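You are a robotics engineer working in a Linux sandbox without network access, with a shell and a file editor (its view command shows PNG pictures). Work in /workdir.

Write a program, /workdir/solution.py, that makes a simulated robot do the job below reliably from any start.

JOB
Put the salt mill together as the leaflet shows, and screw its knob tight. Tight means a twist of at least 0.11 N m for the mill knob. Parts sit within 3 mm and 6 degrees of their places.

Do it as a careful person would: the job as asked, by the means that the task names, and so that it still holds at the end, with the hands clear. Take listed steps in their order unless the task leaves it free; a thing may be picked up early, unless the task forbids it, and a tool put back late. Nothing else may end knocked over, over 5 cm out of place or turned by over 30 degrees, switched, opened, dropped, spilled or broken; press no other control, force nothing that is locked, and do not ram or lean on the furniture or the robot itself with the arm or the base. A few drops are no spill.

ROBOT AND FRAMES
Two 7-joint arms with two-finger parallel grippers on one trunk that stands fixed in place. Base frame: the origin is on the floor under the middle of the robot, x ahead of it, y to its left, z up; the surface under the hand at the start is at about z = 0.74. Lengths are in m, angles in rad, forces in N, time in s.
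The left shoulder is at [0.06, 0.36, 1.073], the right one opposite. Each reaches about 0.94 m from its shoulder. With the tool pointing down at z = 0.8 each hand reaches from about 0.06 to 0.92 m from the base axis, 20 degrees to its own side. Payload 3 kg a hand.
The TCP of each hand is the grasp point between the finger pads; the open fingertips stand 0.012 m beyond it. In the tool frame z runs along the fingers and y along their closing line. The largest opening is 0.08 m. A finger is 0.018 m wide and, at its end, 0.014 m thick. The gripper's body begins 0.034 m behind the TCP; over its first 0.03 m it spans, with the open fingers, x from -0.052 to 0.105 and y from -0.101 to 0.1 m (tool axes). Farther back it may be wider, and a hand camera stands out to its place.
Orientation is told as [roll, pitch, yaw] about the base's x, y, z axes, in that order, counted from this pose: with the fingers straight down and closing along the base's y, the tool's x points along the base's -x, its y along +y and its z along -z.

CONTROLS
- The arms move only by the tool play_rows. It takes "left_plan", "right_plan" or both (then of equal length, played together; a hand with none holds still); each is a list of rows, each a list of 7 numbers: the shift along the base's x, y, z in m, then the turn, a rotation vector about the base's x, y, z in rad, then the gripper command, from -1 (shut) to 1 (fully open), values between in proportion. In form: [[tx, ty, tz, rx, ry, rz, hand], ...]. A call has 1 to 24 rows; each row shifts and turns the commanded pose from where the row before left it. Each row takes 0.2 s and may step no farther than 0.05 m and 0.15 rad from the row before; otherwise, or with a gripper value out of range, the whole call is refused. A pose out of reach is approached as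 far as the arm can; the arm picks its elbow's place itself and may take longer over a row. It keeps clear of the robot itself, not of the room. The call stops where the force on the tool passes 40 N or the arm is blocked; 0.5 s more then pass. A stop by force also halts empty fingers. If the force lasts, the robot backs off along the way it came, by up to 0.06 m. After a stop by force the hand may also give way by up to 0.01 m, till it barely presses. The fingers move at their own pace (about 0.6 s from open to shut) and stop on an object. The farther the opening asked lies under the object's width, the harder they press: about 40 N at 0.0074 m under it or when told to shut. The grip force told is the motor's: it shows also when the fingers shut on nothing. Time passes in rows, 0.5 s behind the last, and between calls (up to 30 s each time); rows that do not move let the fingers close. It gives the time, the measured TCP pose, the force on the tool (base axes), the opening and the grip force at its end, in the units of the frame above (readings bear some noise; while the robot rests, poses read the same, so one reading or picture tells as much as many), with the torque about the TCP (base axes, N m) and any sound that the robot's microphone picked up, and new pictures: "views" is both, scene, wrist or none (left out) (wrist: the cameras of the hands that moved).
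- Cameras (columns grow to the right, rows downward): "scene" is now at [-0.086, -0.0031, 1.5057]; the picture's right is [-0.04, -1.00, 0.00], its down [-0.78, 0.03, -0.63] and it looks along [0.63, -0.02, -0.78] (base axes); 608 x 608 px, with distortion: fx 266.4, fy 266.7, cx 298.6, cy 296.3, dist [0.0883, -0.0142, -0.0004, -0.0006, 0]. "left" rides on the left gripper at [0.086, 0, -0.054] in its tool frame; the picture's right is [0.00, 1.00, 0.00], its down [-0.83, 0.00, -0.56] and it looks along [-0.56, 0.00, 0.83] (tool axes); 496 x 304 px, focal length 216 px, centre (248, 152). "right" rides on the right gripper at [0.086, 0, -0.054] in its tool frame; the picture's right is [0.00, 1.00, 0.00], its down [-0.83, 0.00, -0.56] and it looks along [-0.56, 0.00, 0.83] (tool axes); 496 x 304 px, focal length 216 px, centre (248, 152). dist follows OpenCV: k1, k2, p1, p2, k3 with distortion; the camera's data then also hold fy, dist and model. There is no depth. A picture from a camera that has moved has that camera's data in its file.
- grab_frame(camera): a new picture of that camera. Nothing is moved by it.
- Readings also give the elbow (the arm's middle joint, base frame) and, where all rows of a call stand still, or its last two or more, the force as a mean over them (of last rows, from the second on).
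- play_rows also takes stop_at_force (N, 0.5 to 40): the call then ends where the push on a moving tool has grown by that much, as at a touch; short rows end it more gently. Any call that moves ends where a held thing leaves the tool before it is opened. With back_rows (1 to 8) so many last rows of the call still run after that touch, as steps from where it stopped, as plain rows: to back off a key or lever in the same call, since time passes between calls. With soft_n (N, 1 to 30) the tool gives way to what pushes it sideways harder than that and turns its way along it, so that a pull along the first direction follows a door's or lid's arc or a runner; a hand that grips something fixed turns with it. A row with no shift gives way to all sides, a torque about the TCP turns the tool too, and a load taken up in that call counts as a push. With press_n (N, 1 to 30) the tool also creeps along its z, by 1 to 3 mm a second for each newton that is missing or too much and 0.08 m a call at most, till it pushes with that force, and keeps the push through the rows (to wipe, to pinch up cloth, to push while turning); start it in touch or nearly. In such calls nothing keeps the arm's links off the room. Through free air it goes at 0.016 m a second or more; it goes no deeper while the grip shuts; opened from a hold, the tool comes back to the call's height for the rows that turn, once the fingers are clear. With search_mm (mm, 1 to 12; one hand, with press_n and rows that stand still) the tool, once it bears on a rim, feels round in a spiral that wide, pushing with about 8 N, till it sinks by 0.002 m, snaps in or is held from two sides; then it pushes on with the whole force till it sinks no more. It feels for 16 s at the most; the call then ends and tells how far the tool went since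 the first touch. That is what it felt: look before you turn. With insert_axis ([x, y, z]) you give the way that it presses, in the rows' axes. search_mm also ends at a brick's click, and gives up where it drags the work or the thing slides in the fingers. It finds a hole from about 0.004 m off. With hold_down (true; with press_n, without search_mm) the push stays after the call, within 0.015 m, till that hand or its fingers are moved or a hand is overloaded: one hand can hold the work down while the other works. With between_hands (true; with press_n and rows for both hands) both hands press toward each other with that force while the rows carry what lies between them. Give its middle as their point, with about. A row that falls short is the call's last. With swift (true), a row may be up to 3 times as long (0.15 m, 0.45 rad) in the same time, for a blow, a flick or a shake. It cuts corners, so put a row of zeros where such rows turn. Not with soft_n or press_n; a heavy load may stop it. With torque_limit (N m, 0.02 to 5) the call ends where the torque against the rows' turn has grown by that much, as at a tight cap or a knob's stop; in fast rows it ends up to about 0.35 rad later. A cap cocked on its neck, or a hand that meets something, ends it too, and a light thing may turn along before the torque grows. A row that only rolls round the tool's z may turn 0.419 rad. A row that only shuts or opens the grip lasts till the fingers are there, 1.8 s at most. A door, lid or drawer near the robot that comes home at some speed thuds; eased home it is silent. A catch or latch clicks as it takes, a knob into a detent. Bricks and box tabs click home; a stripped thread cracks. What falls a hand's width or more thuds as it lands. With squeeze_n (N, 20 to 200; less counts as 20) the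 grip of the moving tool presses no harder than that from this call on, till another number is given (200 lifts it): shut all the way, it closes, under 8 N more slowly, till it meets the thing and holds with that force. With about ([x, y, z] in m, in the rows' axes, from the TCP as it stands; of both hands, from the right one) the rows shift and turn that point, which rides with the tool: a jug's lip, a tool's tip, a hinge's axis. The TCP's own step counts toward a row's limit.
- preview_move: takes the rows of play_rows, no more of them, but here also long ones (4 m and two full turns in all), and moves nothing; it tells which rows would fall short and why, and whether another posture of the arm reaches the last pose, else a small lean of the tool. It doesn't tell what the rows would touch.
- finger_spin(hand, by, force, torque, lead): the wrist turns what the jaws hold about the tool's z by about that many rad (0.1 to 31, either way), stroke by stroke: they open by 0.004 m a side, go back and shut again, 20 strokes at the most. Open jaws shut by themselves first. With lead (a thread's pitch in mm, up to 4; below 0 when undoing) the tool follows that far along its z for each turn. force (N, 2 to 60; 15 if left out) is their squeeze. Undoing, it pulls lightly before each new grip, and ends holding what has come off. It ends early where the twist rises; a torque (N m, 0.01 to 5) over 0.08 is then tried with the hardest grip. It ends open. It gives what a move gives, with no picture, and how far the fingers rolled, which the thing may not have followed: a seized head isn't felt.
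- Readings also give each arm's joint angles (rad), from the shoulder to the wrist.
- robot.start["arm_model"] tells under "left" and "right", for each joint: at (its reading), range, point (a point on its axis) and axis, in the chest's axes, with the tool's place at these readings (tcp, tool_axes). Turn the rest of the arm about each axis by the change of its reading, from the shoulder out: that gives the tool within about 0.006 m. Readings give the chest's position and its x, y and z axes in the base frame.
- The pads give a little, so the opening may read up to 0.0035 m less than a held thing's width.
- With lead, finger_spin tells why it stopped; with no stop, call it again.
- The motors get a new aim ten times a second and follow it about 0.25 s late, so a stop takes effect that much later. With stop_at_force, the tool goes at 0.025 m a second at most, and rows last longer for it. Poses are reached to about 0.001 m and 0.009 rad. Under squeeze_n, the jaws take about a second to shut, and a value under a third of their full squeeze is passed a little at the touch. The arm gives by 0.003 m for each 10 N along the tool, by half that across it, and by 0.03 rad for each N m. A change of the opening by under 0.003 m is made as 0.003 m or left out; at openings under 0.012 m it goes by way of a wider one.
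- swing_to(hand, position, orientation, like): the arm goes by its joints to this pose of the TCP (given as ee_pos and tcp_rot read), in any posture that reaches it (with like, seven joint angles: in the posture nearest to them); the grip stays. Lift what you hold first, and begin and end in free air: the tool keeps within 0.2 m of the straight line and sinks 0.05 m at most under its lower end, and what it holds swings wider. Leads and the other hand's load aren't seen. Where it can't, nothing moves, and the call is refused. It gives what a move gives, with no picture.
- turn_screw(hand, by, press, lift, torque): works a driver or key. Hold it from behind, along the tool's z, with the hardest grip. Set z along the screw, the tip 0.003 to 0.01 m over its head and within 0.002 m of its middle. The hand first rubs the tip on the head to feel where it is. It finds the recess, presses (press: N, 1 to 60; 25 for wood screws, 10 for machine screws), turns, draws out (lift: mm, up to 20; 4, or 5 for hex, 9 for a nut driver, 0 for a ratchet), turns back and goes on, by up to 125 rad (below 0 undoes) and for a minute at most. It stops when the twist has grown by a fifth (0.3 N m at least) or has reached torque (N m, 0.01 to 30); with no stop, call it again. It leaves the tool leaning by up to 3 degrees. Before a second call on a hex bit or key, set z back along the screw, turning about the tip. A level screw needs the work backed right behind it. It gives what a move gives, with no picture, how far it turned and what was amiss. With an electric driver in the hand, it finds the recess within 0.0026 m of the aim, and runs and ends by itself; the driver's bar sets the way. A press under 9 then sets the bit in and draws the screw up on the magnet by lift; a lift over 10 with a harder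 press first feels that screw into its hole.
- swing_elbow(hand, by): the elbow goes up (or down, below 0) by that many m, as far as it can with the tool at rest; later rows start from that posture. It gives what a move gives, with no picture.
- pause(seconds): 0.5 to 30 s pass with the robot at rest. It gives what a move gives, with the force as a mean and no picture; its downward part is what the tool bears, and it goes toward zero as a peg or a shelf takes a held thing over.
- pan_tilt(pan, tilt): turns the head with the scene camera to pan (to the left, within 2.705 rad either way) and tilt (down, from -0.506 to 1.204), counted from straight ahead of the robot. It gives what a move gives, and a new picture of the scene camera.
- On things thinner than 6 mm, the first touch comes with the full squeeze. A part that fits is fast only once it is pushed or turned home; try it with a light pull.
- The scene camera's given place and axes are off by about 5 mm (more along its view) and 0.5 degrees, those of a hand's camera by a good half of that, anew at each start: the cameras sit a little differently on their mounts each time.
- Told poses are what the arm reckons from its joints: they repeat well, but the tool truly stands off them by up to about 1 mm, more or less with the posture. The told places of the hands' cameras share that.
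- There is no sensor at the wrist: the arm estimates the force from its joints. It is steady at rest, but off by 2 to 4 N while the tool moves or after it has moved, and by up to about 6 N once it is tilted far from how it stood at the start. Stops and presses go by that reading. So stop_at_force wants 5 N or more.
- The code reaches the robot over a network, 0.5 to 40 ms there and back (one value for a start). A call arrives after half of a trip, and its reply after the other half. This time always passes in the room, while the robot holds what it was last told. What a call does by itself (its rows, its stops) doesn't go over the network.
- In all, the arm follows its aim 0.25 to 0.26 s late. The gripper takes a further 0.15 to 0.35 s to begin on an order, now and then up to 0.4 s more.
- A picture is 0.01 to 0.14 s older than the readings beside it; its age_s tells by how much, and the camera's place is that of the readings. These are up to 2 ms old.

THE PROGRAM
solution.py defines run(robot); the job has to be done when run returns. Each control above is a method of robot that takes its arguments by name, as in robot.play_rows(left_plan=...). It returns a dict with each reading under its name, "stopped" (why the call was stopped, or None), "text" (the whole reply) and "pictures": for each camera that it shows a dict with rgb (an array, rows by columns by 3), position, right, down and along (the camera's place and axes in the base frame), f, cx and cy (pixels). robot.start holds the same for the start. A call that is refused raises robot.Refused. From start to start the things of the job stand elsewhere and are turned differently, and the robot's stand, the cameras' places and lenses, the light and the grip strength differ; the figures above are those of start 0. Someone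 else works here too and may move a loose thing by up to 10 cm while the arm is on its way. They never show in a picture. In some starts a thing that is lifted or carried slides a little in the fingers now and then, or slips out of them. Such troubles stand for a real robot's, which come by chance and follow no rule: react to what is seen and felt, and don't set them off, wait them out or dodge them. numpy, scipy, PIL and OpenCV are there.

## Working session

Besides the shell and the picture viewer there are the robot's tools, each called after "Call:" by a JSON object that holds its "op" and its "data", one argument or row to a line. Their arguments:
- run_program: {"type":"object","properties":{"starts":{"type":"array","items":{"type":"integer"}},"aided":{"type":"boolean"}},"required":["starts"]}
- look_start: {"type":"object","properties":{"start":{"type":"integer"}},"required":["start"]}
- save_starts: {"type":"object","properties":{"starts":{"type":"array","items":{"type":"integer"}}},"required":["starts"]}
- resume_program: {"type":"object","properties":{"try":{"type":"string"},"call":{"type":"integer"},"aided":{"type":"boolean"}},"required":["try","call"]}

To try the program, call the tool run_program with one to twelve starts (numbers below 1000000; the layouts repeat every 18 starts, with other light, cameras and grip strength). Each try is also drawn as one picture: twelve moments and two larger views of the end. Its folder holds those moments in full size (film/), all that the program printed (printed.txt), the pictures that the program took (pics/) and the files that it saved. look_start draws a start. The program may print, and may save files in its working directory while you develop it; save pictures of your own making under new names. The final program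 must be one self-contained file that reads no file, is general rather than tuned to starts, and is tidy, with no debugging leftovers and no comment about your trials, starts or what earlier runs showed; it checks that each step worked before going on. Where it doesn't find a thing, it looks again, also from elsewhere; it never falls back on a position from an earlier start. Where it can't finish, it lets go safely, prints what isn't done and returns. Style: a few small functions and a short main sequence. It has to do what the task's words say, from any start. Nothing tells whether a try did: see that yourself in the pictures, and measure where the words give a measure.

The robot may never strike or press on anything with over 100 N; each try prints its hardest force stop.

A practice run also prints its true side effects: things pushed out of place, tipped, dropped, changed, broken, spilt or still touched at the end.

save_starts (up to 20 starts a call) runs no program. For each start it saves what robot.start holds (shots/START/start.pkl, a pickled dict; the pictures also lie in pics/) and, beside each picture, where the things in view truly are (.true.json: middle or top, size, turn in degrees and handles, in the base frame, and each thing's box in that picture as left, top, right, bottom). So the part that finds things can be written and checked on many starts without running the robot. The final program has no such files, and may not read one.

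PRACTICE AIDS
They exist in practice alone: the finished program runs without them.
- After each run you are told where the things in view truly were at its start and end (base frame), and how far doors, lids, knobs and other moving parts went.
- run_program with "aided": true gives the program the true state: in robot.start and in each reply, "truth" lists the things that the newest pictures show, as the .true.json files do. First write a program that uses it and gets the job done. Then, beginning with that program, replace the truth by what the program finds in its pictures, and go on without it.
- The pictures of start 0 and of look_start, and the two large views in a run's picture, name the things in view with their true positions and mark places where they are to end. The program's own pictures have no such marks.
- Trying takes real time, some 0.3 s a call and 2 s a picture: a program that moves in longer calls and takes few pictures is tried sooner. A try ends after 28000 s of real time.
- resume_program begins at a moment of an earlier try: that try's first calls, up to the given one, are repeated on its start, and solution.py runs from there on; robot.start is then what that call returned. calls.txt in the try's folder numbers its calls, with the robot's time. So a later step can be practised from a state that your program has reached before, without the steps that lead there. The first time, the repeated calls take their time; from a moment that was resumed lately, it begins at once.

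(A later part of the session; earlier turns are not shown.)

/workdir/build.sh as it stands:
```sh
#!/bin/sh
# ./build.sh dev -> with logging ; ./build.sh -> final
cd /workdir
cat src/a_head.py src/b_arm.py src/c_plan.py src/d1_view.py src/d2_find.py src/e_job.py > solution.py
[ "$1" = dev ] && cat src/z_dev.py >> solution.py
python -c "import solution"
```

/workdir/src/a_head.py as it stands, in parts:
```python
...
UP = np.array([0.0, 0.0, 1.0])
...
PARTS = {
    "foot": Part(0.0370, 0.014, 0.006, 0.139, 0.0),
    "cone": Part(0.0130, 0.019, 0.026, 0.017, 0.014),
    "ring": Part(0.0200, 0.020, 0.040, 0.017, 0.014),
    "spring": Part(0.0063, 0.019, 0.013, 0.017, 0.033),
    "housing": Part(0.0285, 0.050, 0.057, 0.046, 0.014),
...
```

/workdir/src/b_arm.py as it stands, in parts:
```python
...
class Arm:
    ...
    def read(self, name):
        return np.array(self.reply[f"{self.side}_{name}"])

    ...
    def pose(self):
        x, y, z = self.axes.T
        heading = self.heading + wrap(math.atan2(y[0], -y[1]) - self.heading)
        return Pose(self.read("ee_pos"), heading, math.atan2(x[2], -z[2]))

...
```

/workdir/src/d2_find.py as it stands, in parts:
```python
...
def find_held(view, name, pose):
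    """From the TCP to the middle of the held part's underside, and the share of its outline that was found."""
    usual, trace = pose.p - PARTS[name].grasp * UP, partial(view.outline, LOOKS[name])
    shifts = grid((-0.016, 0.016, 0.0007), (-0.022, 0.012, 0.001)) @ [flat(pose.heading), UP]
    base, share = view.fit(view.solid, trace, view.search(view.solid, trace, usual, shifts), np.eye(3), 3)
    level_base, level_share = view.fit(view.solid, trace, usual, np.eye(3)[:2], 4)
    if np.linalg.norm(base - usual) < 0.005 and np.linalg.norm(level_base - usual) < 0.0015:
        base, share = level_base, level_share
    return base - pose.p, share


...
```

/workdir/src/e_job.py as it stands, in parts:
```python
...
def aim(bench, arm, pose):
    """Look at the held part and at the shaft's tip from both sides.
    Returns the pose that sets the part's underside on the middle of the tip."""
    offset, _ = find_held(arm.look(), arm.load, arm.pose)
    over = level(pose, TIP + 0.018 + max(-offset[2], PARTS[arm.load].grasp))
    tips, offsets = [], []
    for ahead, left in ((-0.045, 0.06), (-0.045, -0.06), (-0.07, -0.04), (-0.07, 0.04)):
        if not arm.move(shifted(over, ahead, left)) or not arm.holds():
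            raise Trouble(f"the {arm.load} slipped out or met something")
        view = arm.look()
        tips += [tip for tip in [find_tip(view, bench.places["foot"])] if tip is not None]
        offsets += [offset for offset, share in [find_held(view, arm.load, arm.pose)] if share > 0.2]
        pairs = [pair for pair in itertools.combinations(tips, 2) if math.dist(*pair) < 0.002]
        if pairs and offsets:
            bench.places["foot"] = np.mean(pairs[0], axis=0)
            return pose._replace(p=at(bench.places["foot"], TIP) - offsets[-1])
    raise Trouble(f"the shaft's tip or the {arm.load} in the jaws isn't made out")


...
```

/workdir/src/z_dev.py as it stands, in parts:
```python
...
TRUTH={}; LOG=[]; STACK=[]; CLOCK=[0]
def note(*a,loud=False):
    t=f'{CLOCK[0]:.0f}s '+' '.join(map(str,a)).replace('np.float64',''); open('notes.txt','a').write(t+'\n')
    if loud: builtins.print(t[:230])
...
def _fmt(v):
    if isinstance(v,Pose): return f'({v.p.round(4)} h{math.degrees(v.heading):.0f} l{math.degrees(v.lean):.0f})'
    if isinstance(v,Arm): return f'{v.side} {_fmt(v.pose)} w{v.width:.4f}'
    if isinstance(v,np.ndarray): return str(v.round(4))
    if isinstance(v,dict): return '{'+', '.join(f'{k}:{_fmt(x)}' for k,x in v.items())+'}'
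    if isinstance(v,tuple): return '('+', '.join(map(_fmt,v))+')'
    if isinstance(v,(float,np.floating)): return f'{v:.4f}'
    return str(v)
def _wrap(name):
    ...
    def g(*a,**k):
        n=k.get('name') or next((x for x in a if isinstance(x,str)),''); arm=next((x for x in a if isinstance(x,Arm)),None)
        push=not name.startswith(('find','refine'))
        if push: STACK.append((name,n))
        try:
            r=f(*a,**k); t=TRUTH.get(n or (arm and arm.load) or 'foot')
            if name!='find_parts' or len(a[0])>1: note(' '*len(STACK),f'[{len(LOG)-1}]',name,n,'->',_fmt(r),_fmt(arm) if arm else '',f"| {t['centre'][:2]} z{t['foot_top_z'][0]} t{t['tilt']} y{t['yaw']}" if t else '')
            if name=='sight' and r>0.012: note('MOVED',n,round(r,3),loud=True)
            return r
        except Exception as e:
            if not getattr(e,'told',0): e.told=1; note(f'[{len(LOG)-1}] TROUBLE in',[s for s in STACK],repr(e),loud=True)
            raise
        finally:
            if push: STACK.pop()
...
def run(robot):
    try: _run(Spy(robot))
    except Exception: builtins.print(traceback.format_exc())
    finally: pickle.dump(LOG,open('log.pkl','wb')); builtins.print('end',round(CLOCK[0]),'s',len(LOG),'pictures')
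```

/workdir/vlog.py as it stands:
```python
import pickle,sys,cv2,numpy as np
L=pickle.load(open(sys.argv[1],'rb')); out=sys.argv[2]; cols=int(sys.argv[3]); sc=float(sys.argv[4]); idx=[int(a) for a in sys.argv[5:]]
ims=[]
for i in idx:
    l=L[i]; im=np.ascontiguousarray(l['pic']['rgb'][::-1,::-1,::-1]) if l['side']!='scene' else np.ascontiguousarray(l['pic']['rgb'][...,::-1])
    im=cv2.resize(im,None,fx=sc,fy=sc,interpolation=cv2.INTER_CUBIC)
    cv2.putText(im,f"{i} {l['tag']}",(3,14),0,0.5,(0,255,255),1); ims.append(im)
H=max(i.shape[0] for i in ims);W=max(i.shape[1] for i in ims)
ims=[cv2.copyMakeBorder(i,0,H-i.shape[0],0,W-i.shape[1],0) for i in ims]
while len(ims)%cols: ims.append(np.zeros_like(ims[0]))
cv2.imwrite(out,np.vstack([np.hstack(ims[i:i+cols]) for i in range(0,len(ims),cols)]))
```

View /workdir/runs/018_start0/film.png

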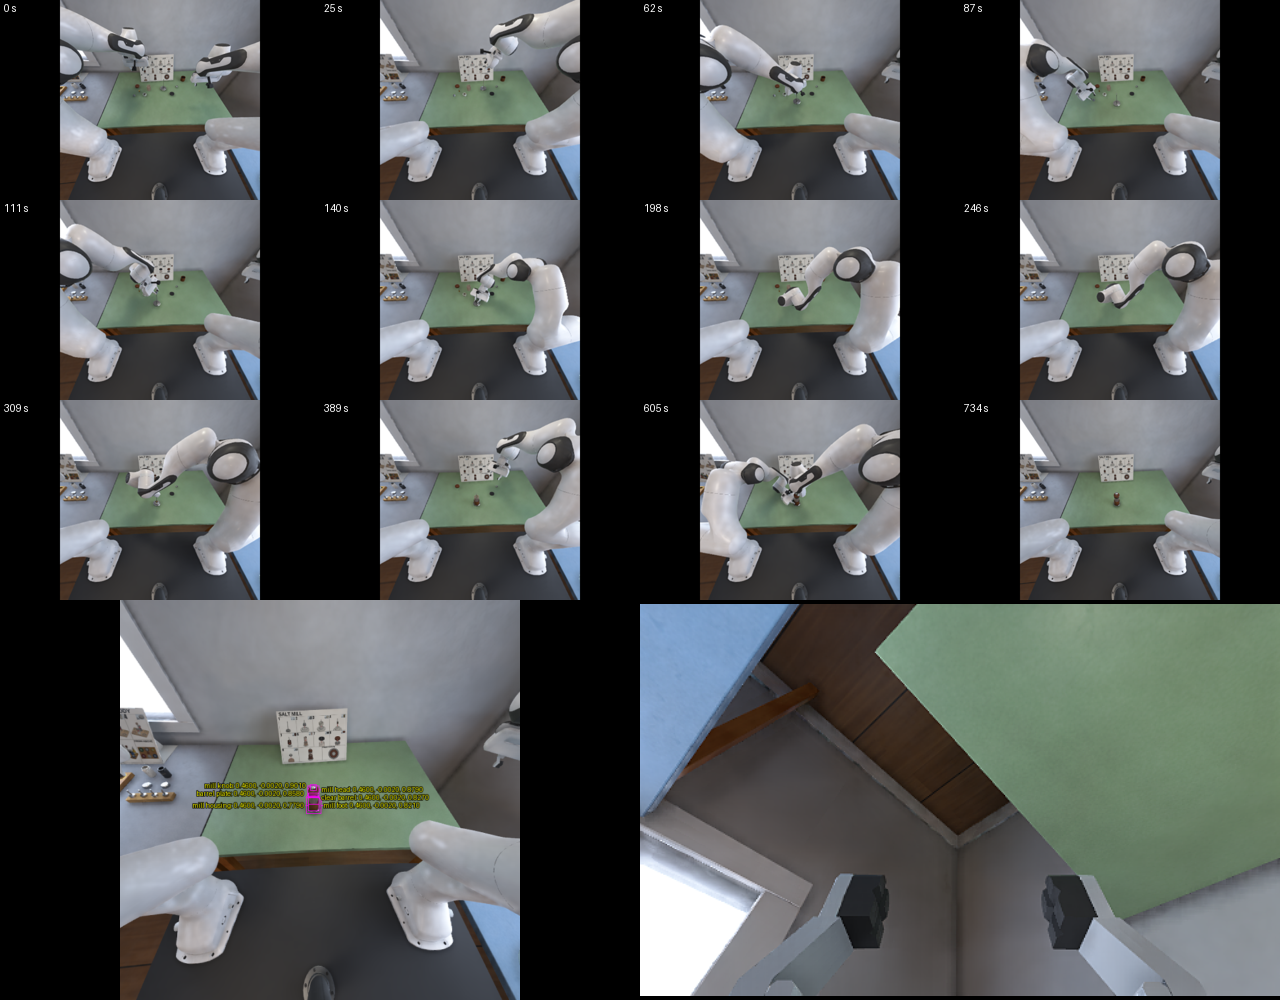

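```bash
cd /workdir && ls runs/018_start0; cut -c1-260 runs/018_start0/notes.txt
```

```text
calls.txt
film
film.png
log.pkl
notes.txt
pics
printed.txt
solution.py
27s   [3] find_card  -> [ 0.8218 -0.0164  0.0508]  | [0.678, -0.086] z0.74 t0 y-164.0
27s   [3] find_front  -> 0.2350  | [0.678, -0.086] z0.74 t0 y-164.0
27s   [3] find_parts  -> {barrel:([0.6725 0.09  ], 0.9953), housing:([ 0.8275 -0.35  ], 0.9887), spring:([0.6425 0.1975], 0.9845), plate:([ 0.5875 -0.1775], 0.9641), foot:([ 0.6775 -0.08  ], 0.9544), cone:([0.5775 0.255 ], 0.9516), ring:([0.5875 0.135 ], 0.937
27s   [3] survey  -> None  | [0.678, -0.086] z0.74 t0 y-164.0
43s     [4] sight foot -> 0.0043 left ([ 0.6787 -0.0805  0.9853] h219 l-0) w0.0316 | [0.678, -0.086] z0.74 t0 y-164.0
45s     [5] sight foot -> 0.0007 left ([ 0.6779 -0.084   0.9243] h219 l0) w0.0316 | [0.678, -0.086] z0.74 t0 y-164.0
48s    [5] approach foot -> (left ([ 0.6786 -0.0853  0.9241] h219 l-0) w0.0316, ([ 0.6782 -0.0843  0.879 ] h220 l0))  | [0.678, -0.086] z0.74 t0 y-164.0
59s   [5] pick foot -> left ([ 0.6785 -0.0844  0.9846] h220 l-0) w0.0059  | [0.677, -0.086] z0.846 t0 y-164.0
67s   [5] put_aside  -> None left ([4.598e-01 6.000e-04 9.846e-01] h213 l-0) w0.0220 | [0.459, -0.001] z0.74 t0 y-171.0
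73s      [6] sight cone -> 0.0047 left ([0.5791 0.2546 0.9852] h259 l45) w0.0521 | [0.579, 0.25] z0.74 t0 y-19.0
76s      [7] sight cone -> 0.0638 left ([0.5786 0.251  0.8018] h258 l45) w0.0521 | [0.515, 0.246] z0.74 t0 y-15.0
76s MOVED cone 0.064
83s      [8] sight cone -> 0.0038 left ([0.515  0.2463 0.985 ] h241 l45) w0.0521 | [0.515, 0.246] z0.74 t0 y-15.0
85s      [9] sight cone -> 0.0031 left ([0.512  0.2502 0.8014] h241 l45) w0.0521 | [0.515, 0.246] z0.74 t0 y-15.0
89s     [9] approach cone -> (left ([0.5143 0.247  0.8018] h241 l45) w0.0521, ([0.514  0.2472 0.757 ] h241 l45))  | [0.515, 0.246] z0.74 t0 y-15.0
99s    [9] pick cone -> left ([0.5132 0.248  0.985 ] h241 l45) w0.0254  | [0.513, 0.247] z0.968 t0 y-15.0
102s     [10] sight foot -> 0.0008 left ([0.5167 0.1133 0.9852] h243 l45) w0.0254 | [0.459, -0.001] z0.74 t0 y-171.0
102s    [10] come_to_mill  -> (left ([0.5167 0.1133 0.9852] h243 l45) w0.0254, ([0.4599 0.0012 0.985 ] h243 l45))  | [0.459, -0.001] z0.74 t0 y-171.0
103s     [11] find_held cone -> ([-0.0004 -0.0007 -0.017 ], 0.6986)  | [0.516, 0.112] z0.968 t1 y-13.0
106s     [12] find_tip  -> [ 0.4597 -0.0009]  | [0.459, -0.001] z0.74 t0 y-171.0
106s     [12] find_held cone -> ([-0.0005 -0.0008 -0.017 ], 0.7415)  | [0.534, 0.013] z0.921 t1 y-13.0
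108s     [13] find_tip  -> [ 0.4583 -0.0006]  | [0.459, -0.001] z0.74 t0 y-171.0
108s     [13] find_held cone -> ([-0.0007 -0.0008 -0.017 ], 0.7653)  | [0.426, 0.068] z0.921 t0 y-13.0
108s     [13] aim  -> ([0.4597 0.     0.92  ] h243 l45) left ([0.4269 0.0688 0.9381] h243 l45) w0.0254 | [0.426, 0.068] z0.921 t0 y-13.0
117s    [13] thread  -> None left ([ 4.592e-01 -8.000e-04  8.130e-01] h243 l45) w0.0254 | [0.459, -0.002] z0.796 t0 y-13.0
120s   [13] put_on cone -> None  | [0.459, -0.001] z0.754 t0 y16.0
130s     [14] sight foot -> 0.0015 right ([ 0.5641 -0.068   0.9862] h147 l68) w0.0800 | [0.459, -0.001] z0.74 t0 y-171.0
130s    [14] come_to_mill  -> (right ([ 0.5641 -0.068   0.9862] h147 l68) w0.0800, ([ 4.576e-01 -6.000e-04  9.850e-01] h147 l68))  | [0.459, -0.001] z0.74 t0 y-171.0
152s   [14] centre_cone  -> None  | [0.46, -0.001] z0.74 t0 y-156.0
164s      [15] sight ring -> 0.0010 right ([0.5859 0.1339 0.9853] h328 l45) w0.0660 | [0.587, 0.133] z0.74 t0 y-85.0
166s      [16] sight ring -> 0.0011 right ([0.5859 0.1321 0.8013] h328 l45) w0.0660 | [0.587, 0.133] z0.74 t0 y-85.0
170s     [16] approach ring -> (right ([0.5859 0.1339 0.8022] h328 l45) w0.0660, ([0.5865 0.1336 0.757 ] h328 l45))  | [0.587, 0.133] z0.74 t0 y-85.0
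180s    [16] pick ring -> right ([0.5871 0.1329 0.9848] h328 l45) w0.0391  | [0.587, 0.133] z0.967 t0 y-85.0
184s     [17] sight foot -> 0.0034 right ([0.3523 0.0676 0.9847] h327 l45) w0.0391 | [0.46, -0.001] z0.74 t0 y-156.0
184s    [17] come_to_mill  -> (right ([0.3523 0.0676 0.9847] h327 l45) w0.0391, ([ 0.4604 -0.0025  0.985 ] h327 l45))  | [0.46, -0.001] z0.74 t0 y-156.0
185s     [18] find_held ring -> ([-0.0002  0.0002 -0.017 ], 0.6819)  | [0.352, 0.068] z0.967 t0 y-86.0
187s     [19] find_tip  -> [ 0.4598 -0.0013]  | [0.46, -0.001] z0.74 t0 y-156.0
187s     [19] find_held ring -> ([-0.0002  0.0001 -0.017 ], 0.6444)  | [0.454, 0.073] z0.921 t0 y-86.0
190s     [20] find_tip  -> [ 0.4591 -0.0019]  | [0.46, -0.001] z0.74 t0 y-156.0
190s     [20] find_held ring -> ([-0.0005  0.0002 -0.017 ], 0.6425)  | [0.391, -0.028] z0.921 t0 y-86.0
190s     [20] aim  -> ([ 0.46   -0.0018  0.92  ] h327 l45) right ([ 0.3911 -0.0287  0.938 ] h327 l45) w0.0391 | [0.391, -0.028] z0.921 t0 y-86.0
198s    [20] thread  -> None right ([ 0.4603 -0.0012  0.8137] h327 l45) w0.0391 | [0.46, -0.001] z0.796 t0 y-86.0
201s   [20] put_on ring -> None  | [0.46, -0.002] z0.754 t0 y-86.0
204s   [21] find_seat ring -> 0.0039  | [0.46, -0.002] z0.754 t0 y-86.0
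204s   [21] check_seat ring -> None  | [0.46, -0.002] z0.754 t0 y-86.0
212s      [22] sight spring -> 0.0011 right ([0.6445 0.1977 0.9853] h343 l45) w0.0391 | [0.643, 0.198] z0.74 t0 y-124.0
214s      [23] sight spring -> 0.0006 right ([0.6436 0.1984 0.8016] h344 l45) w0.0391 | [0.643, 0.198] z0.74 t0 y-124.0
217s     [23] approach spring -> (right ([0.6435 0.1978 0.8021] h344 l45) w0.0391, ([0.6431 0.1984 0.757 ] h344 l45))  | [0.643, 0.198] z0.74 t0 y-124.0
227s    [23] pick spring -> right ([0.6428 0.1989 0.9854] h344 l45) w0.0118  | [0.643, 0.199] z0.968 t0 y-125.0
230s     [24] sight foot -> 0.0010 right ([0.3553 0.0665 0.9846] h327 l45) w0.0118 | [0.46, -0.001] z0.74 t0 y-156.0
230s    [24] come_to_mill  -> (right ([0.3553 0.0665 0.9846] h327 l45) w0.0118, ([ 0.4602 -0.0024  0.985 ] h327 l45))  | [0.46, -0.001] z0.74 t0 y-156.0
232s     [25] find_held spring -> ([-0.0003  0.0005 -0.017 ], 0.6955)  | [0.355, 0.067] z0.968 t0 y-142.0
234s     [26] find_tip  -> [ 0.4597 -0.0015]  | [0.46, -0.001] z0.74 t0 y-156.0
234s     [26] find_held spring -> ([-0.0005  0.0003 -0.017 ], 0.6506)  | [0.455, 0.073] z0.921 t0 y-142.0
237s     [27] find_tip  -> [ 0.4593 -0.0016]  | [0.46, -0.001] z0.74 t0 y-156.0
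237s     [27] find_held spring -> ([-0.0005  0.0004 -0.017 ], 0.6703)  | [0.39, -0.026] z0.922 t0 y-142.0
237s     [27] aim  -> ([ 0.4599 -0.0019  0.92  ] h327 l45) right ([ 0.3904 -0.0268  0.9387] h327 l45) w0.0118 | [0.39, -0.026] z0.922 t0 y-142.0
246s     play_rows ["stopped in row 16 (right hand): the force on the tool changed by as much as was asked; the commanded pose now lies on the row's line, as far along as "]
250s     [28] find_held spring -> ([-0.0003  0.0006 -0.017 ], 0.7067)  | [0.401, 0.038] z0.968 t0 y-142.0
252s     [29] find_tip  -> [ 0.4599 -0.001 ]  | [0.46, -0.001] z0.74 t0 y-156.0
252s     [29] find_held spring -> ([-0.0003  0.0006 -0.017 ], 0.7127)  | [0.455, 0.072] z0.922 t0 y-142.0
255s     [30] find_tip  -> [ 0.4596 -0.0019]  | [0.46, -0.001] z0.74 t0 y-156.0
255s     [30] find_held spring -> ([-0.0003  0.0004 -0.017 ], 0.7007)  | [0.389, -0.027] z0.921 t0 y-143.0
255s     [30] aim  -> ([ 0.4601 -0.0018  0.92  ] h327 l45) right ([ 0.3892 -0.0279  0.9377] h327 l45) w0.0118 | [0.389, -0.027] z0.921 t0 y-143.0
264s    [30] thread  -> None right ([ 0.4598 -0.002   0.8133] h326 l45) w0.0118 | [0.459, -0.002] z0.797 t0 y-143.0
267s   [30] put_on spring -> None  | [0.459, -0.002] z0.773 t0 y-143.0
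270s   [31] find_seat spring -> 0.0042  | [0.459, -0.002] z0.773 t0 y-143.0
270s   [31] check_seat spring -> None  | [0.459, -0.002] z0.773 t0 y-143.0
279s      [32] sight housing -> 0.0018 right ([ 0.8281 -0.3501  0.9849] h301 l45) w0.0797 | [0.826, -0.351] z0.74 t0 y-156.0
282s      [33] sight housing -> 0.0005 right ([ 0.8264 -0.3514  0.8305] h301 l45) w0.0797 | [0.826, -0.351] z0.74 t0 y-156.0
285s     [33] approach housing -> (right ([ 0.827  -0.3513  0.8304] h301 l45) w0.0797, ([ 0.8266 -0.3511  0.786 ] h301 l45))  | [0.826, -0.351] z0.74 t0 y-156.0
295s    [33] pick housing -> right ([ 0.8259 -0.3519  0.9847] h301 l45) w0.0564  | [0.826, -0.352] z0.938 t0 y-155.0
301s     [34] sight foot -> 0.0004 right ([0.4042 0.1112 0.9856] h297 l45) w0.0564 | [0.46, -0.001] z0.74 t0 y-156.0
301s    [34] come_to_mill  -> (right ([0.4042 0.1112 0.9856] h297 l45) w0.0564, ([ 0.4599 -0.0018  0.985 ] h297 l45))  | [0.46, -0.001] z0.74 t0 y-156.0
302s     [35] find_held housing -> ([ 0.     -0.0004 -0.046 ], 0.7432)  | [0.404, 0.111] z0.939 t0 y-159.0
304s     [36] find_tip  -> [ 0.4602 -0.0016]  | [0.46, -0.001] z0.74 t0 y-156.0
304s     [36] find_held housing -> ([ 0.0004 -0.0001 -0.046 ], 0.6892)  | [0.493, 0.066] z0.92 t0 y-159.0
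306s     [37] find_tip  -> [ 0.4604 -0.0023]  | [0.46, -0.001] z0.74 t0 y-156.0
306s     [37] find_held housing -> ([ 0.0007 -0.0001 -0.046 ], 0.6919)  | [0.387, 0.011] z0.92 t0 y-159.0
306s     [37] aim  -> ([ 0.4596 -0.0018  0.949 ] h297 l45) right ([0.3863 0.0111 0.967 ] h297 l45) w0.0564 | [0.387, 0.011] z0.92 t0 y-159.0
317s    [37] thread  -> None right ([ 0.4596 -0.0017  0.8137] h297 l45) w0.0564 | [0.46, -0.002] z0.767 t0 y-160.0
320s   [37] put_on housing -> None  | [0.46, -0.001] z0.754 t0 y-160.0
323s   [38] find_seat housing -> 0.0000  | [0.46, -0.001] z0.754 t0 y-160.0
323s   [38] check_seat housing -> None  | [0.46, -0.001] z0.754 t0 y-160.0
339s      [39] sight barrel -> 0.0027 left ([0.6725 0.086  0.9847] h231 l45) w0.0744 | [0.673, 0.087] z0.74 t0 y153.0
341s      [40] sight barrel -> 0.0012 left ([0.6735 0.0883 0.8355] h231 l45) w0.0744 | [0.673, 0.087] z0.74 t0 y153.0
345s     [40] approach barrel -> (left ([0.6725 0.0875 0.8348] h231 l45) w0.0744, ([0.6727 0.0876 0.79  ] h231 l45))  | [0.673, 0.087] z0.74 t0 y153.0
355s    [40] pick barrel -> left ([0.6719 0.0877 0.9849] h230 l45) w0.0471  | [0.672, 0.088] z0.935 t1 y153.0
358s     [41] sight foot -> 0.0014 left ([0.5455 0.0955 0.9854] h229 l45) w0.0471 | [0.46, -0.001] z0.74 t0 y-156.0
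358s    [41] come_to_mill  -> (left ([0.5455 0.0955 0.9854] h229 l45) w0.0471, ([0.461  0.0018 0.985 ] h228 l45))  | [0.46, -0.001] z0.74 t0 y-156.0
359s     [42] find_held barrel -> ([-0.0002  0.0001 -0.05  ], 0.6524)  | [0.546, 0.095] z0.935 t0 y151.0
362s     [43] find_tip  -> [ 4.608e-01 -4.000e-04]  | [0.46, -0.001] z0.74 t0 y-156.0
362s     [43] find_held barrel -> ([-0.0003  0.0002 -0.05  ], 0.5926)  | [0.536, -0.004] z0.921 t1 y151.0
364s     [44] find_tip  -> [0.4597 0.0006]  | [0.46, -0.001] z0.74 t0 y-156.0
364s     [44] find_held barrel -> ([-0.0004  0.0002 -0.05  ], 0.5176)  | [0.446, 0.075] z0.92 t1 y151.0
364s     [44] aim  -> ([ 4.607e-01 -1.000e-04  9.530e-01] h228 l45) left ([0.446  0.075  0.9703] h228 l45) w0.0471 | [0.446, 0.075] z0.92 t1 y151.0
373s    [44] thread  -> None left ([0.4612 0.     0.8468] h228 l45) w0.0471 | [0.461, -0.001] z0.797 t0 y151.0
376s   [44] put_on barrel -> None  | [0.461, -0.001] z0.797 t0 y151.0
379s   [45] find_seat barrel -> -0.0061  | [0.461, -0.001] z0.797 t0 y151.0
379s   [45] check_seat barrel -> None  | [0.461, -0.001] z0.797 t0 y151.0
391s      [46] sight plate -> 0.0025 right ([ 0.5883 -0.1755  0.9853] h139 l45) w0.0794 | [0.587, -0.179] z0.74 t0 y10.0
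394s      [47] sight plate -> 0.0005 right ([ 0.5859 -0.1776  0.8012] h139 l45) w0.0794 | [0.587, -0.179] z0.74 t0 y10.0
397s     [47] approach plate -> (right ([ 0.586  -0.1778  0.8025] h139 l45) w0.0794, ([ 0.5862 -0.1782  0.757 ] h139 l45))  | [0.587, -0.179] z0.74 t0 y10.0
408s    [47] pick plate -> right ([ 0.5861 -0.1788  0.9844] h139 l45) w0.0518  | [0.587, -0.179] z0.967 t0 y11.0
411s     [48] sight foot -> 0.0019 right ([ 0.5438 -0.0955  0.9851] h132 l45) w0.0518 | [0.46, -0.001] z0.74 t0 y-156.0
411s    [48] come_to_mill  -> (right ([ 0.5438 -0.0955  0.9851] h132 l45) w0.0518, ([ 0.4586 -0.001   0.985 ] h132 l45))  | [0.46, -0.001] z0.74 t0 y-156.0
412s     [49] find_held plate -> ([-0.0001  0.0002 -0.017 ], 0.7207)  | [0.544, -0.096] z0.968 t0 y4.0
414s     [50] find_tip  -> [ 0.4589 -0.0009]  | [0.46, -0.001] z0.74 t0 y-156.0
414s     [50] find_held plate -> ([-0.0002  0.0004 -0.017 ], 0.6647)  | [0.444, -0.074] z0.92 t0 y3.0
416s     [51] find_tip  -> [ 0.4591 -0.0009]  | [0.46, -0.001] z0.74 t0 y-156.0
416s     [51] find_held plate -> ([-0.0003  0.0006 -0.017 ], 0.6889)  | [0.534, 0.006] z0.921 t0 y3.0
416s     [51] aim  -> ([ 0.4593 -0.0015  0.92  ] h132 l45) right ([0.5334 0.0056 0.938 ] h132 l45) w0.0518 | [0.534, 0.006] z0.921 t0 y3.0
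424s     play_rows ["stopped in row 13 (right hand): the force on the tool changed by as much as was asked; the commanded pose now lies on the row's line, as far along as "]
424s    [51] thread  -> None right ([ 0.4598 -0.0011  0.8679] h132 l45) w0.0518 | [0.46, -0.001] z0.851 t0 y4.0
427s   [51] put_on plate -> None  | [0.46, -0.001] z0.851 t0 y4.0
430s   [52] find_seat plate -> 0.0007  | [0.46, -0.001] z0.851 t0 y4.0
430s   [52] check_seat plate -> None  | [0.46, -0.001] z0.851 t0 y4.0
442s      [53] sight head -> 0.0036 left ([0.7248 0.2286 0.9845] h259 l45) w0.0800 | [0.726, 0.231] z0.74 t0 y-59.0
445s      [54] sight head -> 0.0009 left ([0.7268 0.233  0.8023] h259 l45) w0.0800 | [0.726, 0.231] z0.74 t0 y-59.0
448s     [54] approach head -> (left ([0.7256 0.2314 0.8018] h259 l45) w0.0800, ([0.7259 0.2315 0.757 ] h259 l45))  | [0.726, 0.231] z0.74 t0 y-59.0
457s    [54] pick head -> left ([0.7259 0.232  0.9846] h259 l45) w0.0573  | [0.726, 0.231] z0.968 t0 y-59.0
461s     [55] sight foot -> 0.0029 left ([0.516  0.1102 0.9851] h243 l45) w0.0573 | [0.46, -0.001] z0.74 t0 y-156.0
461s    [55] come_to_mill  -> (left ([0.516  0.1102 0.9851] h243 l45) w0.0573, ([0.4604 0.0016 0.985 ] h243 l45))  | [0.46, -0.001] z0.74 t0 y-156.0
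462s     [56] find_held head -> ([-0.0005 -0.0005 -0.017 ], 0.8175)  | [0.516, 0.109] z0.968 t0 y-75.0
464s     [57] find_tip  -> [ 0.4602 -0.0005]  | [0.46, -0.001] z0.74 t0 y-156.0
464s     [57] find_held head -> ([-0.0005 -0.0006 -0.017 ], 0.7341)  | [0.534, 0.013] z0.921 t1 y-75.0
467s     [58] find_tip  -> [4.597e-01 2.000e-04]  | [0.46, -0.001] z0.74 t0 y-156.0
467s     [58] find_held head -> ([-0.0002 -0.0004 -0.017 ], 0.7910)  | [0.427, 0.068] z0.921 t0 y-75.0
467s     [58] aim  -> ([4.602e-01 3.000e-04 9.200e-01] h243 l45) left ([0.4271 0.0688 0.9382] h243 l45) w0.0573 | [0.427, 0.068] z0.921 t0 y-75.0
471s    [58] thread  -> None left ([4.605e-01 4.000e-04 8.831e-01] h243 l45) w0.0573 | [0.46, -0.001] z0.866 t0 y-75.0
474s   [58] put_on head -> None  | [0.46, -0.001] z0.866 t0 y-75.0
476s   [59] find_seat head -> -0.0019  | [0.46, -0.001] z0.866 t0 y-75.0
476s   [59] check_seat head -> None  | [0.46, -0.001] z0.866 t0 y-75.0
490s       [60] sight knob -> 0.0044 right ([ 0.7027 -0.2483  0.9843] h145 l0) w0.0518 | [0.702, -0.253] z0.74 t0 y-19.0
493s       [61] sight knob -> 0.0004 right ([ 0.7015 -0.2513  0.8001] h145 l-0) w0.0518 | [0.702, -0.253] z0.74 t0 y-19.0
494s      [61] approach knob -> (right ([ 0.7013 -0.2523  0.8003] h145 l-0) w0.0518, ([ 0.7014 -0.2523  0.755 ] h145 l0))  | [0.702, -0.253] z0.74 t0 y-19.0
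506s     [61] pick knob -> right ([ 0.7009 -0.252   0.9859] h145 l0) w0.0236  | [0.701, -0.252] z0.971 t0 y-13.0
516s       [62] sight foot -> 0.0025 left ([0.5432 0.0927 0.9848] h228 l81) w0.0800 | [0.46, -0.001] z0.74 t0 y-156.0
516s      [62] come_to_mill  -> (left ([0.5432 0.0927 0.9848] h228 l81) w0.0800, ([0.4616 0.0017 0.985 ] h228 l82))  | [0.46, -0.001] z0.74 t0 y-156.0
526s     [62] steady  -> None left ([0.4626 0.0036 0.7921] h228 l82) w0.0561 | [0.46, -0.001] z0.74 t0 y-156.0
532s      [63] find_held knob -> ([ 0.0001  0.0002 -0.015 ], 0.1717)  | [0.462, 0.002] z0.97 t0 y49.0
534s      [64] find_tip  -> [ 0.4587 -0.0011]  | [0.46, -0.001] z0.74 t0 y-156.0
534s      [64] find_held knob -> ([-0.0395 -0.0314  0.0245], 0.1836)  | [0.529, -0.032] z0.922 t0 y49.0
537s      [65] find_tip  -> [ 0.4591 -0.0012]  | [0.46, -0.001] z0.74 t0 y-156.0
537s      [65] find_held knob -> ([ 0.     -0.0001 -0.015 ], 0.2851)  | [0.475, 0.076] z0.922 t1 y49.0
537s      [65] aim  -> ([ 0.4588 -0.0011  0.918 ] h207 l0) right ([0.4746 0.0758 0.9362] h207 l-0) w0.0236 | [0.475, 0.076] z0.922 t1 y49.0
542s     play_rows ["stopped in row 3 (right hand): the force on the tool changed by as much as was asked; the commanded pose now lies on the row's line, as far along as t"]
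542s     [65] thread  -> None right ([ 4.592e-01 -7.000e-04  9.148e-01] h207 l0) w0.0236 | [0.459, -0.001] z0.9 t0 y49.0
542s    [65] set_knob  -> right ([ 4.592e-01 -7.000e-04  9.148e-01] h207 l0) w0.0236  | [0.46, -0.001] z0.74 t0 y-156.0
605s     finger_spin ['fingers rolled: 17.104', 'strokes: 6']
668s     finger_spin ['fingers rolled: 15.708', 'strokes: 6']
714s     finger_spin ['fingers rolled: 6.353', 'strokes: 5', 'stopped: the twist at the wrist rose to the torque asked for']
720s   [65] screw_knob  -> None  | [0.46, -0.002] z0.74 t0 y-158.0
734s   [65] withdraw  -> None  | [0.46, -0.002] z0.74 t0 y-157.0
```

```bash
cd /workdir && python vlog.py runs/018_start0/log.pkl v/a.png 2 1.4 61 62 63 64 65 45; grep -n -B2 -A3 "stopped" runs/018_start0/calls.txt | cut -c1-250 | head -40; sed -n 1,5p runs/018_start0/calls.txt | cut -c1-250
```

```text
1 2.8 s play_rows
2 6.5 s play_rows
3 7.3 s play_rows
4 8.3 s pause
5 8.3 s grab_frame
```

View /workdir/v/a.png

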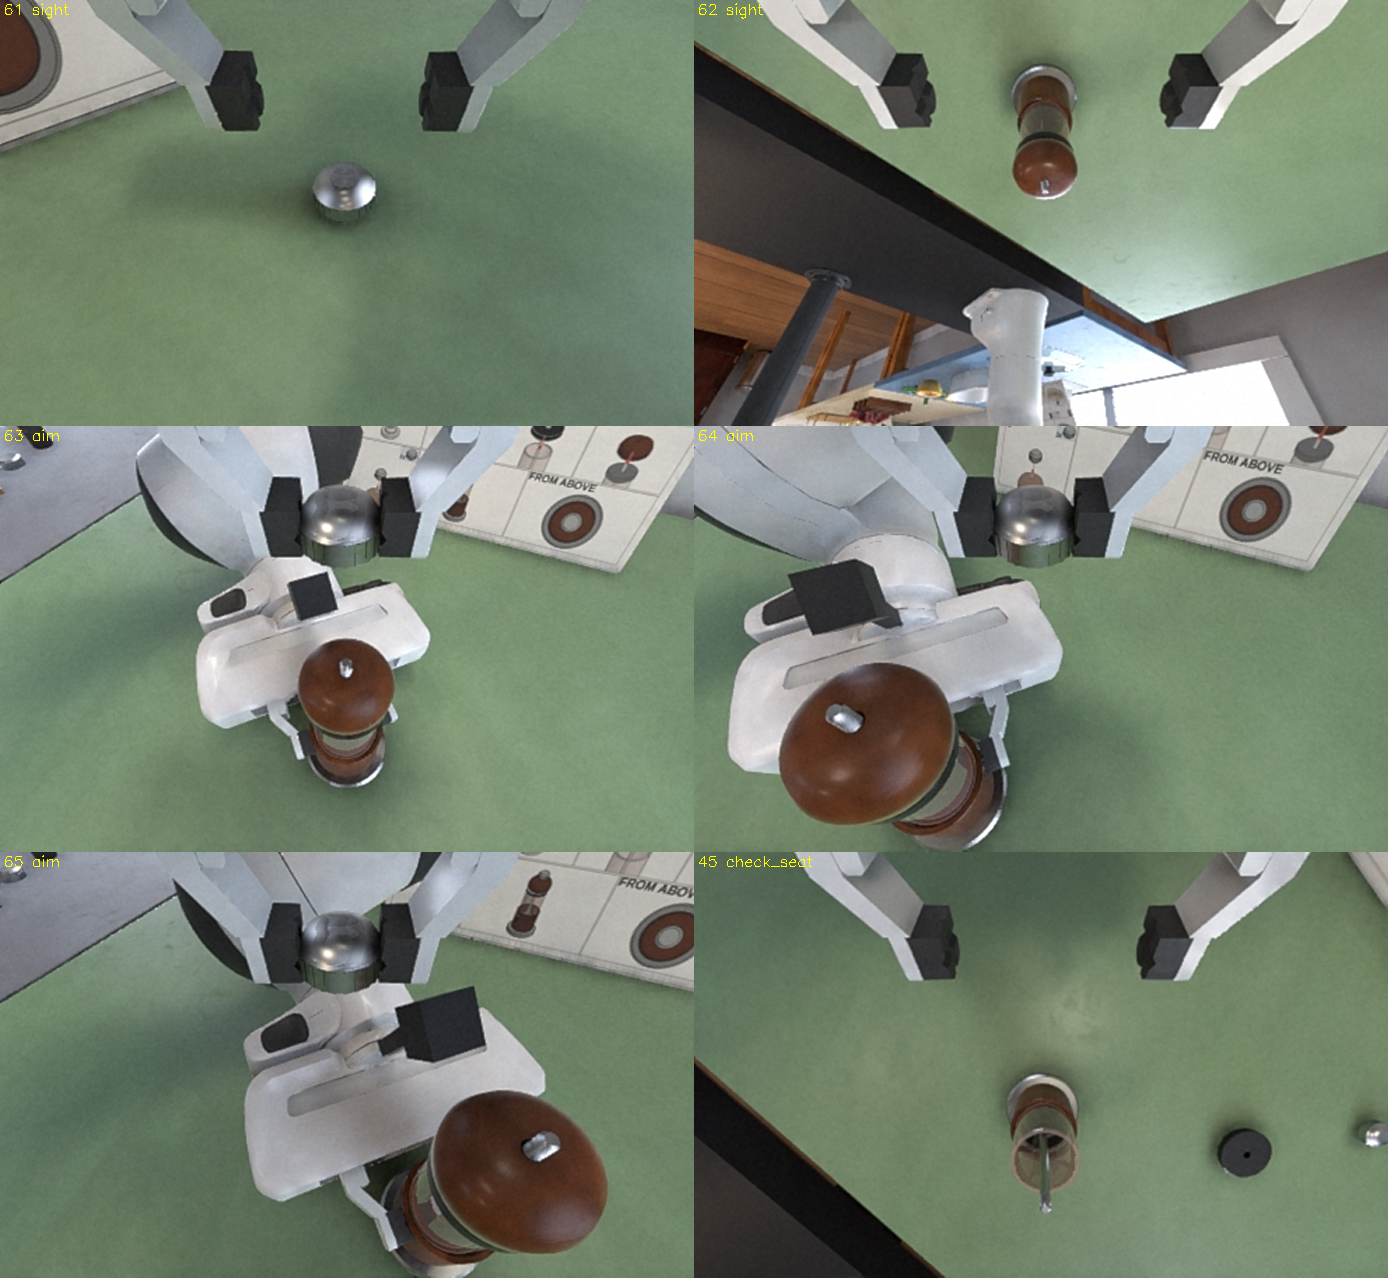

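```bash
cd /workdir && python - <<'E'
p='src/d2_find.py'; s=open(p).read()
s=s.replace('''    if np.linalg.norm(base - usual) < 0.005 and np.linalg.norm(level_base - usual) < 0.0015:
        base, share = level_base, level_share
    return base - pose.p, share''','''    slid = 0.005 < np.linalg.norm(base - usual) < 0.03 and share > level_share + 0.1
    if not slid and np.linalg.norm(level_base - usual) < 0.0015:
        base, share = level_base, level_share
    return base - pose.p, share * (np.linalg.norm(base - usual) < 0.03)''')
open(p,'w').write(s)
p='src/e_job.py'; s=open(p).read()
s=s.replace("if share > 0.2]","if share > 0.12]")
open(p,'w').write(s)
p='src/z_dev.py'; s=open(p).read()
s=s.replace('''            if name=='sight' and r>0.012''','''            if name=='centre_cone' and 'cone' in TRUTH: note('cone off square',(TRUTH['cone']['yaw']-TRUTH['foot']['yaw']+45)%90-45,'z',TRUTH['cone']['foot_top_z'][0],loud=True)
            if name=='find_held' and np.linalg.norm(r[0]+PARTS[n].grasp*UP)>0.002: note(f'[{len(LOG)-1}] SLID?',n,_fmt(r),loud=True)
            if name=='sight' and r>0.012''')
s=s.replace("'end',round(CLOCK[0]),'s',len(LOG),'pictures')","'end',len(LOG),'pictures',{n:t['foot_top_z'][0] for n,t in TRUTH.items() if n in('cone','spring')})")
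open(p,'w').write(s)
E
./build.sh dev
```

```text
(no output)
```

Call:
{"op": "run_program", "data": {
  "starts": [2,3,8,9,10,13],
  "aided": true
}}

```text
start 2: the program ran to its end; ended at 695 s after 437 calls; force stops 0; side effects: none; picture: runs/019_start2/film.png
truly, at the start (base frame, m): mill foot middle [0.662, -0.186, 0.821], turned -41.0 degrees; grinding cone middle [0.598, -0.061, 0.749], turned 8.0 degrees; grinding ring middle [0.46, -0.157, 0.75], turned 132.0 degrees; mill spring middle [0.698, -0.032, 0.749], turned 143.0 degrees; mill housing middle [0.717, -0.344, 0.765], turned 54.0 degrees; clear barrel middle [0.723, 0.098, 0.77], turned -86.0 degrees; barrel plate middle [0.578, -0.444, 0.747], turned 17.0 degrees; mill head middle [0.618, 0.113, 0.753], turned 86.0 degrees; mill knob middle [0.575, -0.271, 0.749], turned 125.0 degrees; salt mill leaflet middle [0.88, -0.01, 0.873], turned -95.0 degrees
truly, at the end (base frame, m): mill foot middle [0.462, 0.0, 0.821], turned -6.0 degrees; grinding ring middle [0.462, 0.0, 0.764], turned 131.0 degrees; mill housing middle [0.463, -0.001, 0.779], turned 63.0 degrees; clear barrel middle [0.462, -0.001, 0.827], turned -123.0 degrees; barrel plate middle [0.462, 0.0, 0.858], turned 22.0 degrees; mill head middle [0.463, -0.001, 0.879], turned 82.0 degrees; mill knob middle [0.462, 0.0, 0.901], turned 139.0 degrees; pourer block middle [0.555, 0.78, 0.751], turned -90.0 degrees
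120s cone off square 3.0 z 0.754
185s [21] TROUBLE in [('put_on', 'spring'), ('pick', 'spring'), ('approach', 'spring'), ('sight', 'spring')] Trouble("the spring isn't where it was")
end 67 pictures {'cone': 0.754, 'spring': 0.773}

start 3: the program ran to its end; ended at 674 s after 407 calls; force stops 0; side effects: none; picture: runs/019_start3/film.png
truly, at the start (base frame, m): mill foot middle [0.617, -0.142, 0.821], turned 7.0 degrees; grinding cone middle [0.593, 0.157, 0.749], turned 98.0 degrees; grinding ring middle [0.695, -0.056, 0.75], turned -69.0 degrees; mill spring middle [0.749, -0.149, 0.749], turned -148.0 degrees; mill housing middle [0.442, -0.038, 0.765], turned -135.0 degrees; clear barrel middle [0.618, 0.071, 0.77], turned 111.0 degrees; barrel plate middle [0.676, -0.388, 0.747], turned -57.0 degrees; mill head middle [0.578, 0.311, 0.753], turned -31.0 degrees; mill knob middle [0.563, -0.037, 0.749], turned 42.0 degrees
truly, at the end (base frame, m): mill foot middle [0.441, 0.121, 0.821], turned 8.0 degrees; grinding cone middle [0.441, 0.121, 0.763], turned 100.0 degrees; grinding ring middle [0.441, 0.121, 0.764], turned -14.0 degrees; mill housing middle [0.441, 0.121, 0.779], turned -134.0 degrees; clear barrel middle [0.442, 0.121, 0.827], turned 108.0 degrees; barrel plate middle [0.441, 0.122, 0.858], turned -47.0 degrees; mill head middle [0.441, 0.121, 0.879], turned -24.0 degrees; mill knob middle [0.441, 0.121, 0.901], turned -41.0 degrees
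133s cone off square 3.0 z 0.754
481s [58] SLID? knob ([ 0.008  -0.0004 -0.018 ], 0.2265)
483s [59] SLID? knob ([ 0.0036 -0.0002 -0.0253], 0.3058)
end 61 pictures {'cone': 0.754, 'spring': 0.773}

start 8: the program ran to its end; ended at 505 s after 403 calls; force stops 0; side effects: mill housing is still touched; mill knob is still touched; picture: runs/019_start8/film.png
truly, at the start (base frame, m): mill foot middle [0.551, -0.178, 0.821], turned -143.0 degrees; grinding cone middle [0.662, -0.039, 0.749], turned -16.0 degrees; grinding ring middle [0.691, -0.103, 0.75], turned -37.0 degrees; mill spring middle [0.668, 0.188, 0.749], turned 59.0 degrees; mill housing middle [0.702, -0.421, 0.765], turned -5.0 degrees; clear barrel middle [0.59, 0.071, 0.77], turned 167.0 degrees; barrel plate middle [0.709, -0.222, 0.747], turned 106.0 degrees; mill head middle [0.523, -0.042, 0.753], turned 50.0 degrees; mill knob middle [0.573, -0.327, 0.749], turned -16.0 degrees
truly, at the end (base frame, m): mill foot middle [0.401, 0.062, 0.821], turned -131.0 degrees; grinding ring middle [0.401, 0.062, 0.764], turned -56.0 degrees; mill housing middle [0.401, 0.061, 0.779], turned 5.0 degrees; clear barrel middle [0.402, 0.061, 0.827], turned 163.0 degrees; barrel plate middle [0.402, 0.062, 0.858], turned 98.0 degrees; mill head middle [0.401, 0.061, 0.879], turned 57.0 degrees; mill knob middle [0.432, 0.098, 0.97], turned 59.0 degrees
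142s cone off square 2.0 z 0.754
497s [59] TROUBLE in [('screw_knob', ''), ('set_knob', ''), ('thread', ''), ('aim', '')] Trouble('the knob slipped out or met something')
499s [59] TROUBLE in [('withdraw', '')] Trouble("the right hand doesn't get through: no clear way")
500s [59] TROUBLE in [('withdraw', '')] Trouble("the right hand doesn't get through: no clear way")
502s [59] TROUBLE in [('withdraw', '')] Trouble("the right hand doesn't get through: no clear way")
503s [59] TROUBLE in [('withdraw', '')] Trouble("the right hand doesn't get through: no clear way")
Stopped, as the right hand doesn't get through: no clear way. Not done: screw the knob tight.
505s [59] TROUBLE in [('withdraw', '')] Trouble("the right hand doesn't get through: no clear way")
The hands aren't home, as the right hand doesn't get through: no clear way.
end 60 pictures {'cone': 0.754, 'spring': 0.773}

start 9: the program ran to its end; ended at 625 s after 389 calls; force stops 0; side effects: none; picture: runs/019_start9/film.png
truly, at the start (base frame, m): mill foot middle [0.418, 0.052, 0.821], turned 39.0 degrees; grinding cone middle [0.67, 0.201, 0.749], turned -147.0 degrees; grinding ring middle [0.536, 0.023, 0.75], turned 23.0 degrees; mill spring middle [0.62, -0.138, 0.749], turned -168.0 degrees; mill housing middle [0.656, -0.425, 0.765], turned -132.0 degrees; clear barrel middle [0.563, -0.071, 0.77], turned 90.0 degrees; barrel plate middle [0.712, -0.312, 0.747], turned 131.0 degrees; mill head middle [0.657, -0.057, 0.753], turned 119.0 degrees; mill knob middle [0.536, -0.316, 0.749], turned 10.0 degrees; salt mill leaflet middle [0.899, -0.061, 0.873], turned -86.0 degrees
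truly, at the end (base frame, m): mill foot middle [0.418, 0.053, 0.821], turned 50.0 degrees; mill housing middle [0.418, 0.053, 0.779], turned -134.0 degrees; clear barrel middle [0.418, 0.053, 0.827], turned 90.0 degrees; barrel plate middle [0.418, 0.053, 0.858], turned 146.0 degrees; mill head middle [0.418, 0.052, 0.879], turned 126.0 degrees; mill knob middle [0.418, 0.053, 0.901], turned 102.0 degrees
104s cone off square 2.0 z 0.754
end 59 pictures {'cone': 0.754, 'spring': 0.773}

start 10: the program ran to its end; ended at 681 s after 404 calls; force stops 0; side effects: none; picture: runs/019_start10/film.png
truly, at the start (base frame, m): mill foot middle [0.615, 0.029, 0.821], turned 0.0 degrees; grinding cone middle [0.535, -0.024, 0.749], turned 56.0 degrees; grinding ring middle [0.629, -0.126, 0.75], turned -52.0 degrees; mill spring middle [0.627, 0.192, 0.749], turned -73.0 degrees; mill housing middle [0.735, -0.185, 0.765], turned -4.0 degrees; clear barrel middle [0.734, 0.026, 0.77], turned 68.0 degrees; barrel plate middle [0.621, -0.373, 0.747], turned 104.0 degrees; mill head middle [0.756, 0.251, 0.753], turned 105.0 degrees; mill knob middle [0.574, -0.279, 0.749], turned -118.0 degrees; salt mill leaflet middle [0.919, -0.061, 0.873], turned -88.0 degrees
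truly, at the end (base frame, m): mill foot middle [0.399, 0.029, 0.821], turned 3.0 degrees; grinding ring middle [0.399, 0.029, 0.764], turned -55.0 degrees; mill housing middle [0.4, 0.028, 0.779], turned 46.0 degrees; clear barrel middle [0.4, 0.029, 0.827], turned 21.0 degrees; barrel plate middle [0.4, 0.029, 0.858], turned 110.0 degrees; mill head middle [0.4, 0.028, 0.879], turned 54.0 degrees; mill knob middle [0.399, 0.029, 0.901], turned -85.0 degrees
131s cone off square 2.0 z 0.754
end 62 pictures {'cone': 0.754, 'spring': 0.773}

start 13: the program ran to its end; ended at 1000 s after 604 calls; force stops 1, the hardest at 51 N; side effects: none; picture: runs/019_start13/film.png
truly, at the start (base frame, m): mill foot middle [0.596, -0.119, 0.821], turned 99.0 degrees; grinding cone middle [0.747, 0.062, 0.749], turned 10.0 degrees; grinding ring middle [0.449, -0.004, 0.75], turned 86.0 degrees; mill spring middle [0.511, 0.125, 0.749], turned 161.0 degrees; mill housing middle [0.621, -0.377, 0.765], turned 133.0 degrees; clear barrel middle [0.722, -0.139, 0.77], turned 114.0 degrees; barrel plate middle [0.634, 0.063, 0.747], turned -153.0 degrees; mill head middle [0.823, 0.199, 0.753], turned 147.0 degrees; mill knob middle [0.534, -0.251, 0.749], turned 26.0 degrees
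truly, at the end (base frame, m): mill foot middle [0.362, 0.12, 0.821], turned 87.0 degrees; grinding cone middle [0.362, 0.12, 0.763], turned -89.0 degrees; grinding ring middle [0.362, 0.119, 0.764], turned 61.0 degrees; mill housing middle [0.363, 0.12, 0.779], turned 136.0 degrees; clear barrel middle [0.362, 0.121, 0.827], turned 142.0 degrees; barrel plate middle [0.362, 0.12, 0.858], turned 169.0 degrees; mill head middle [0.362, 0.121, 0.879], turned 49.0 degrees; mill knob middle [0.362, 0.12, 0.901], turned -122.0 degrees
71s [6] TROUBLE in [('put_on', 'cone'), ('pick', 'cone'), ('approach', 'cone'), ('sight', 'cone')] Trouble("the cone isn't where it was")
176s cone off square 3.0 z 0.754
502s [62] TROUBLE in [('screw_knob', ''), ('set_knob', '')] Trouble("the left hand doesn't get through: no clear way")
602s [69] TROUBLE in [('screw_knob', ''), ('set_knob', '')] Trouble("the left hand doesn't get through: no clear way")
707s [76] TROUBLE in [('screw_knob', ''), ('set_knob', '')] Trouble("the left hand doesn't get through: no clear way")
end 87 pictures {'cone': 0.754, 'spring': 0.773}
```

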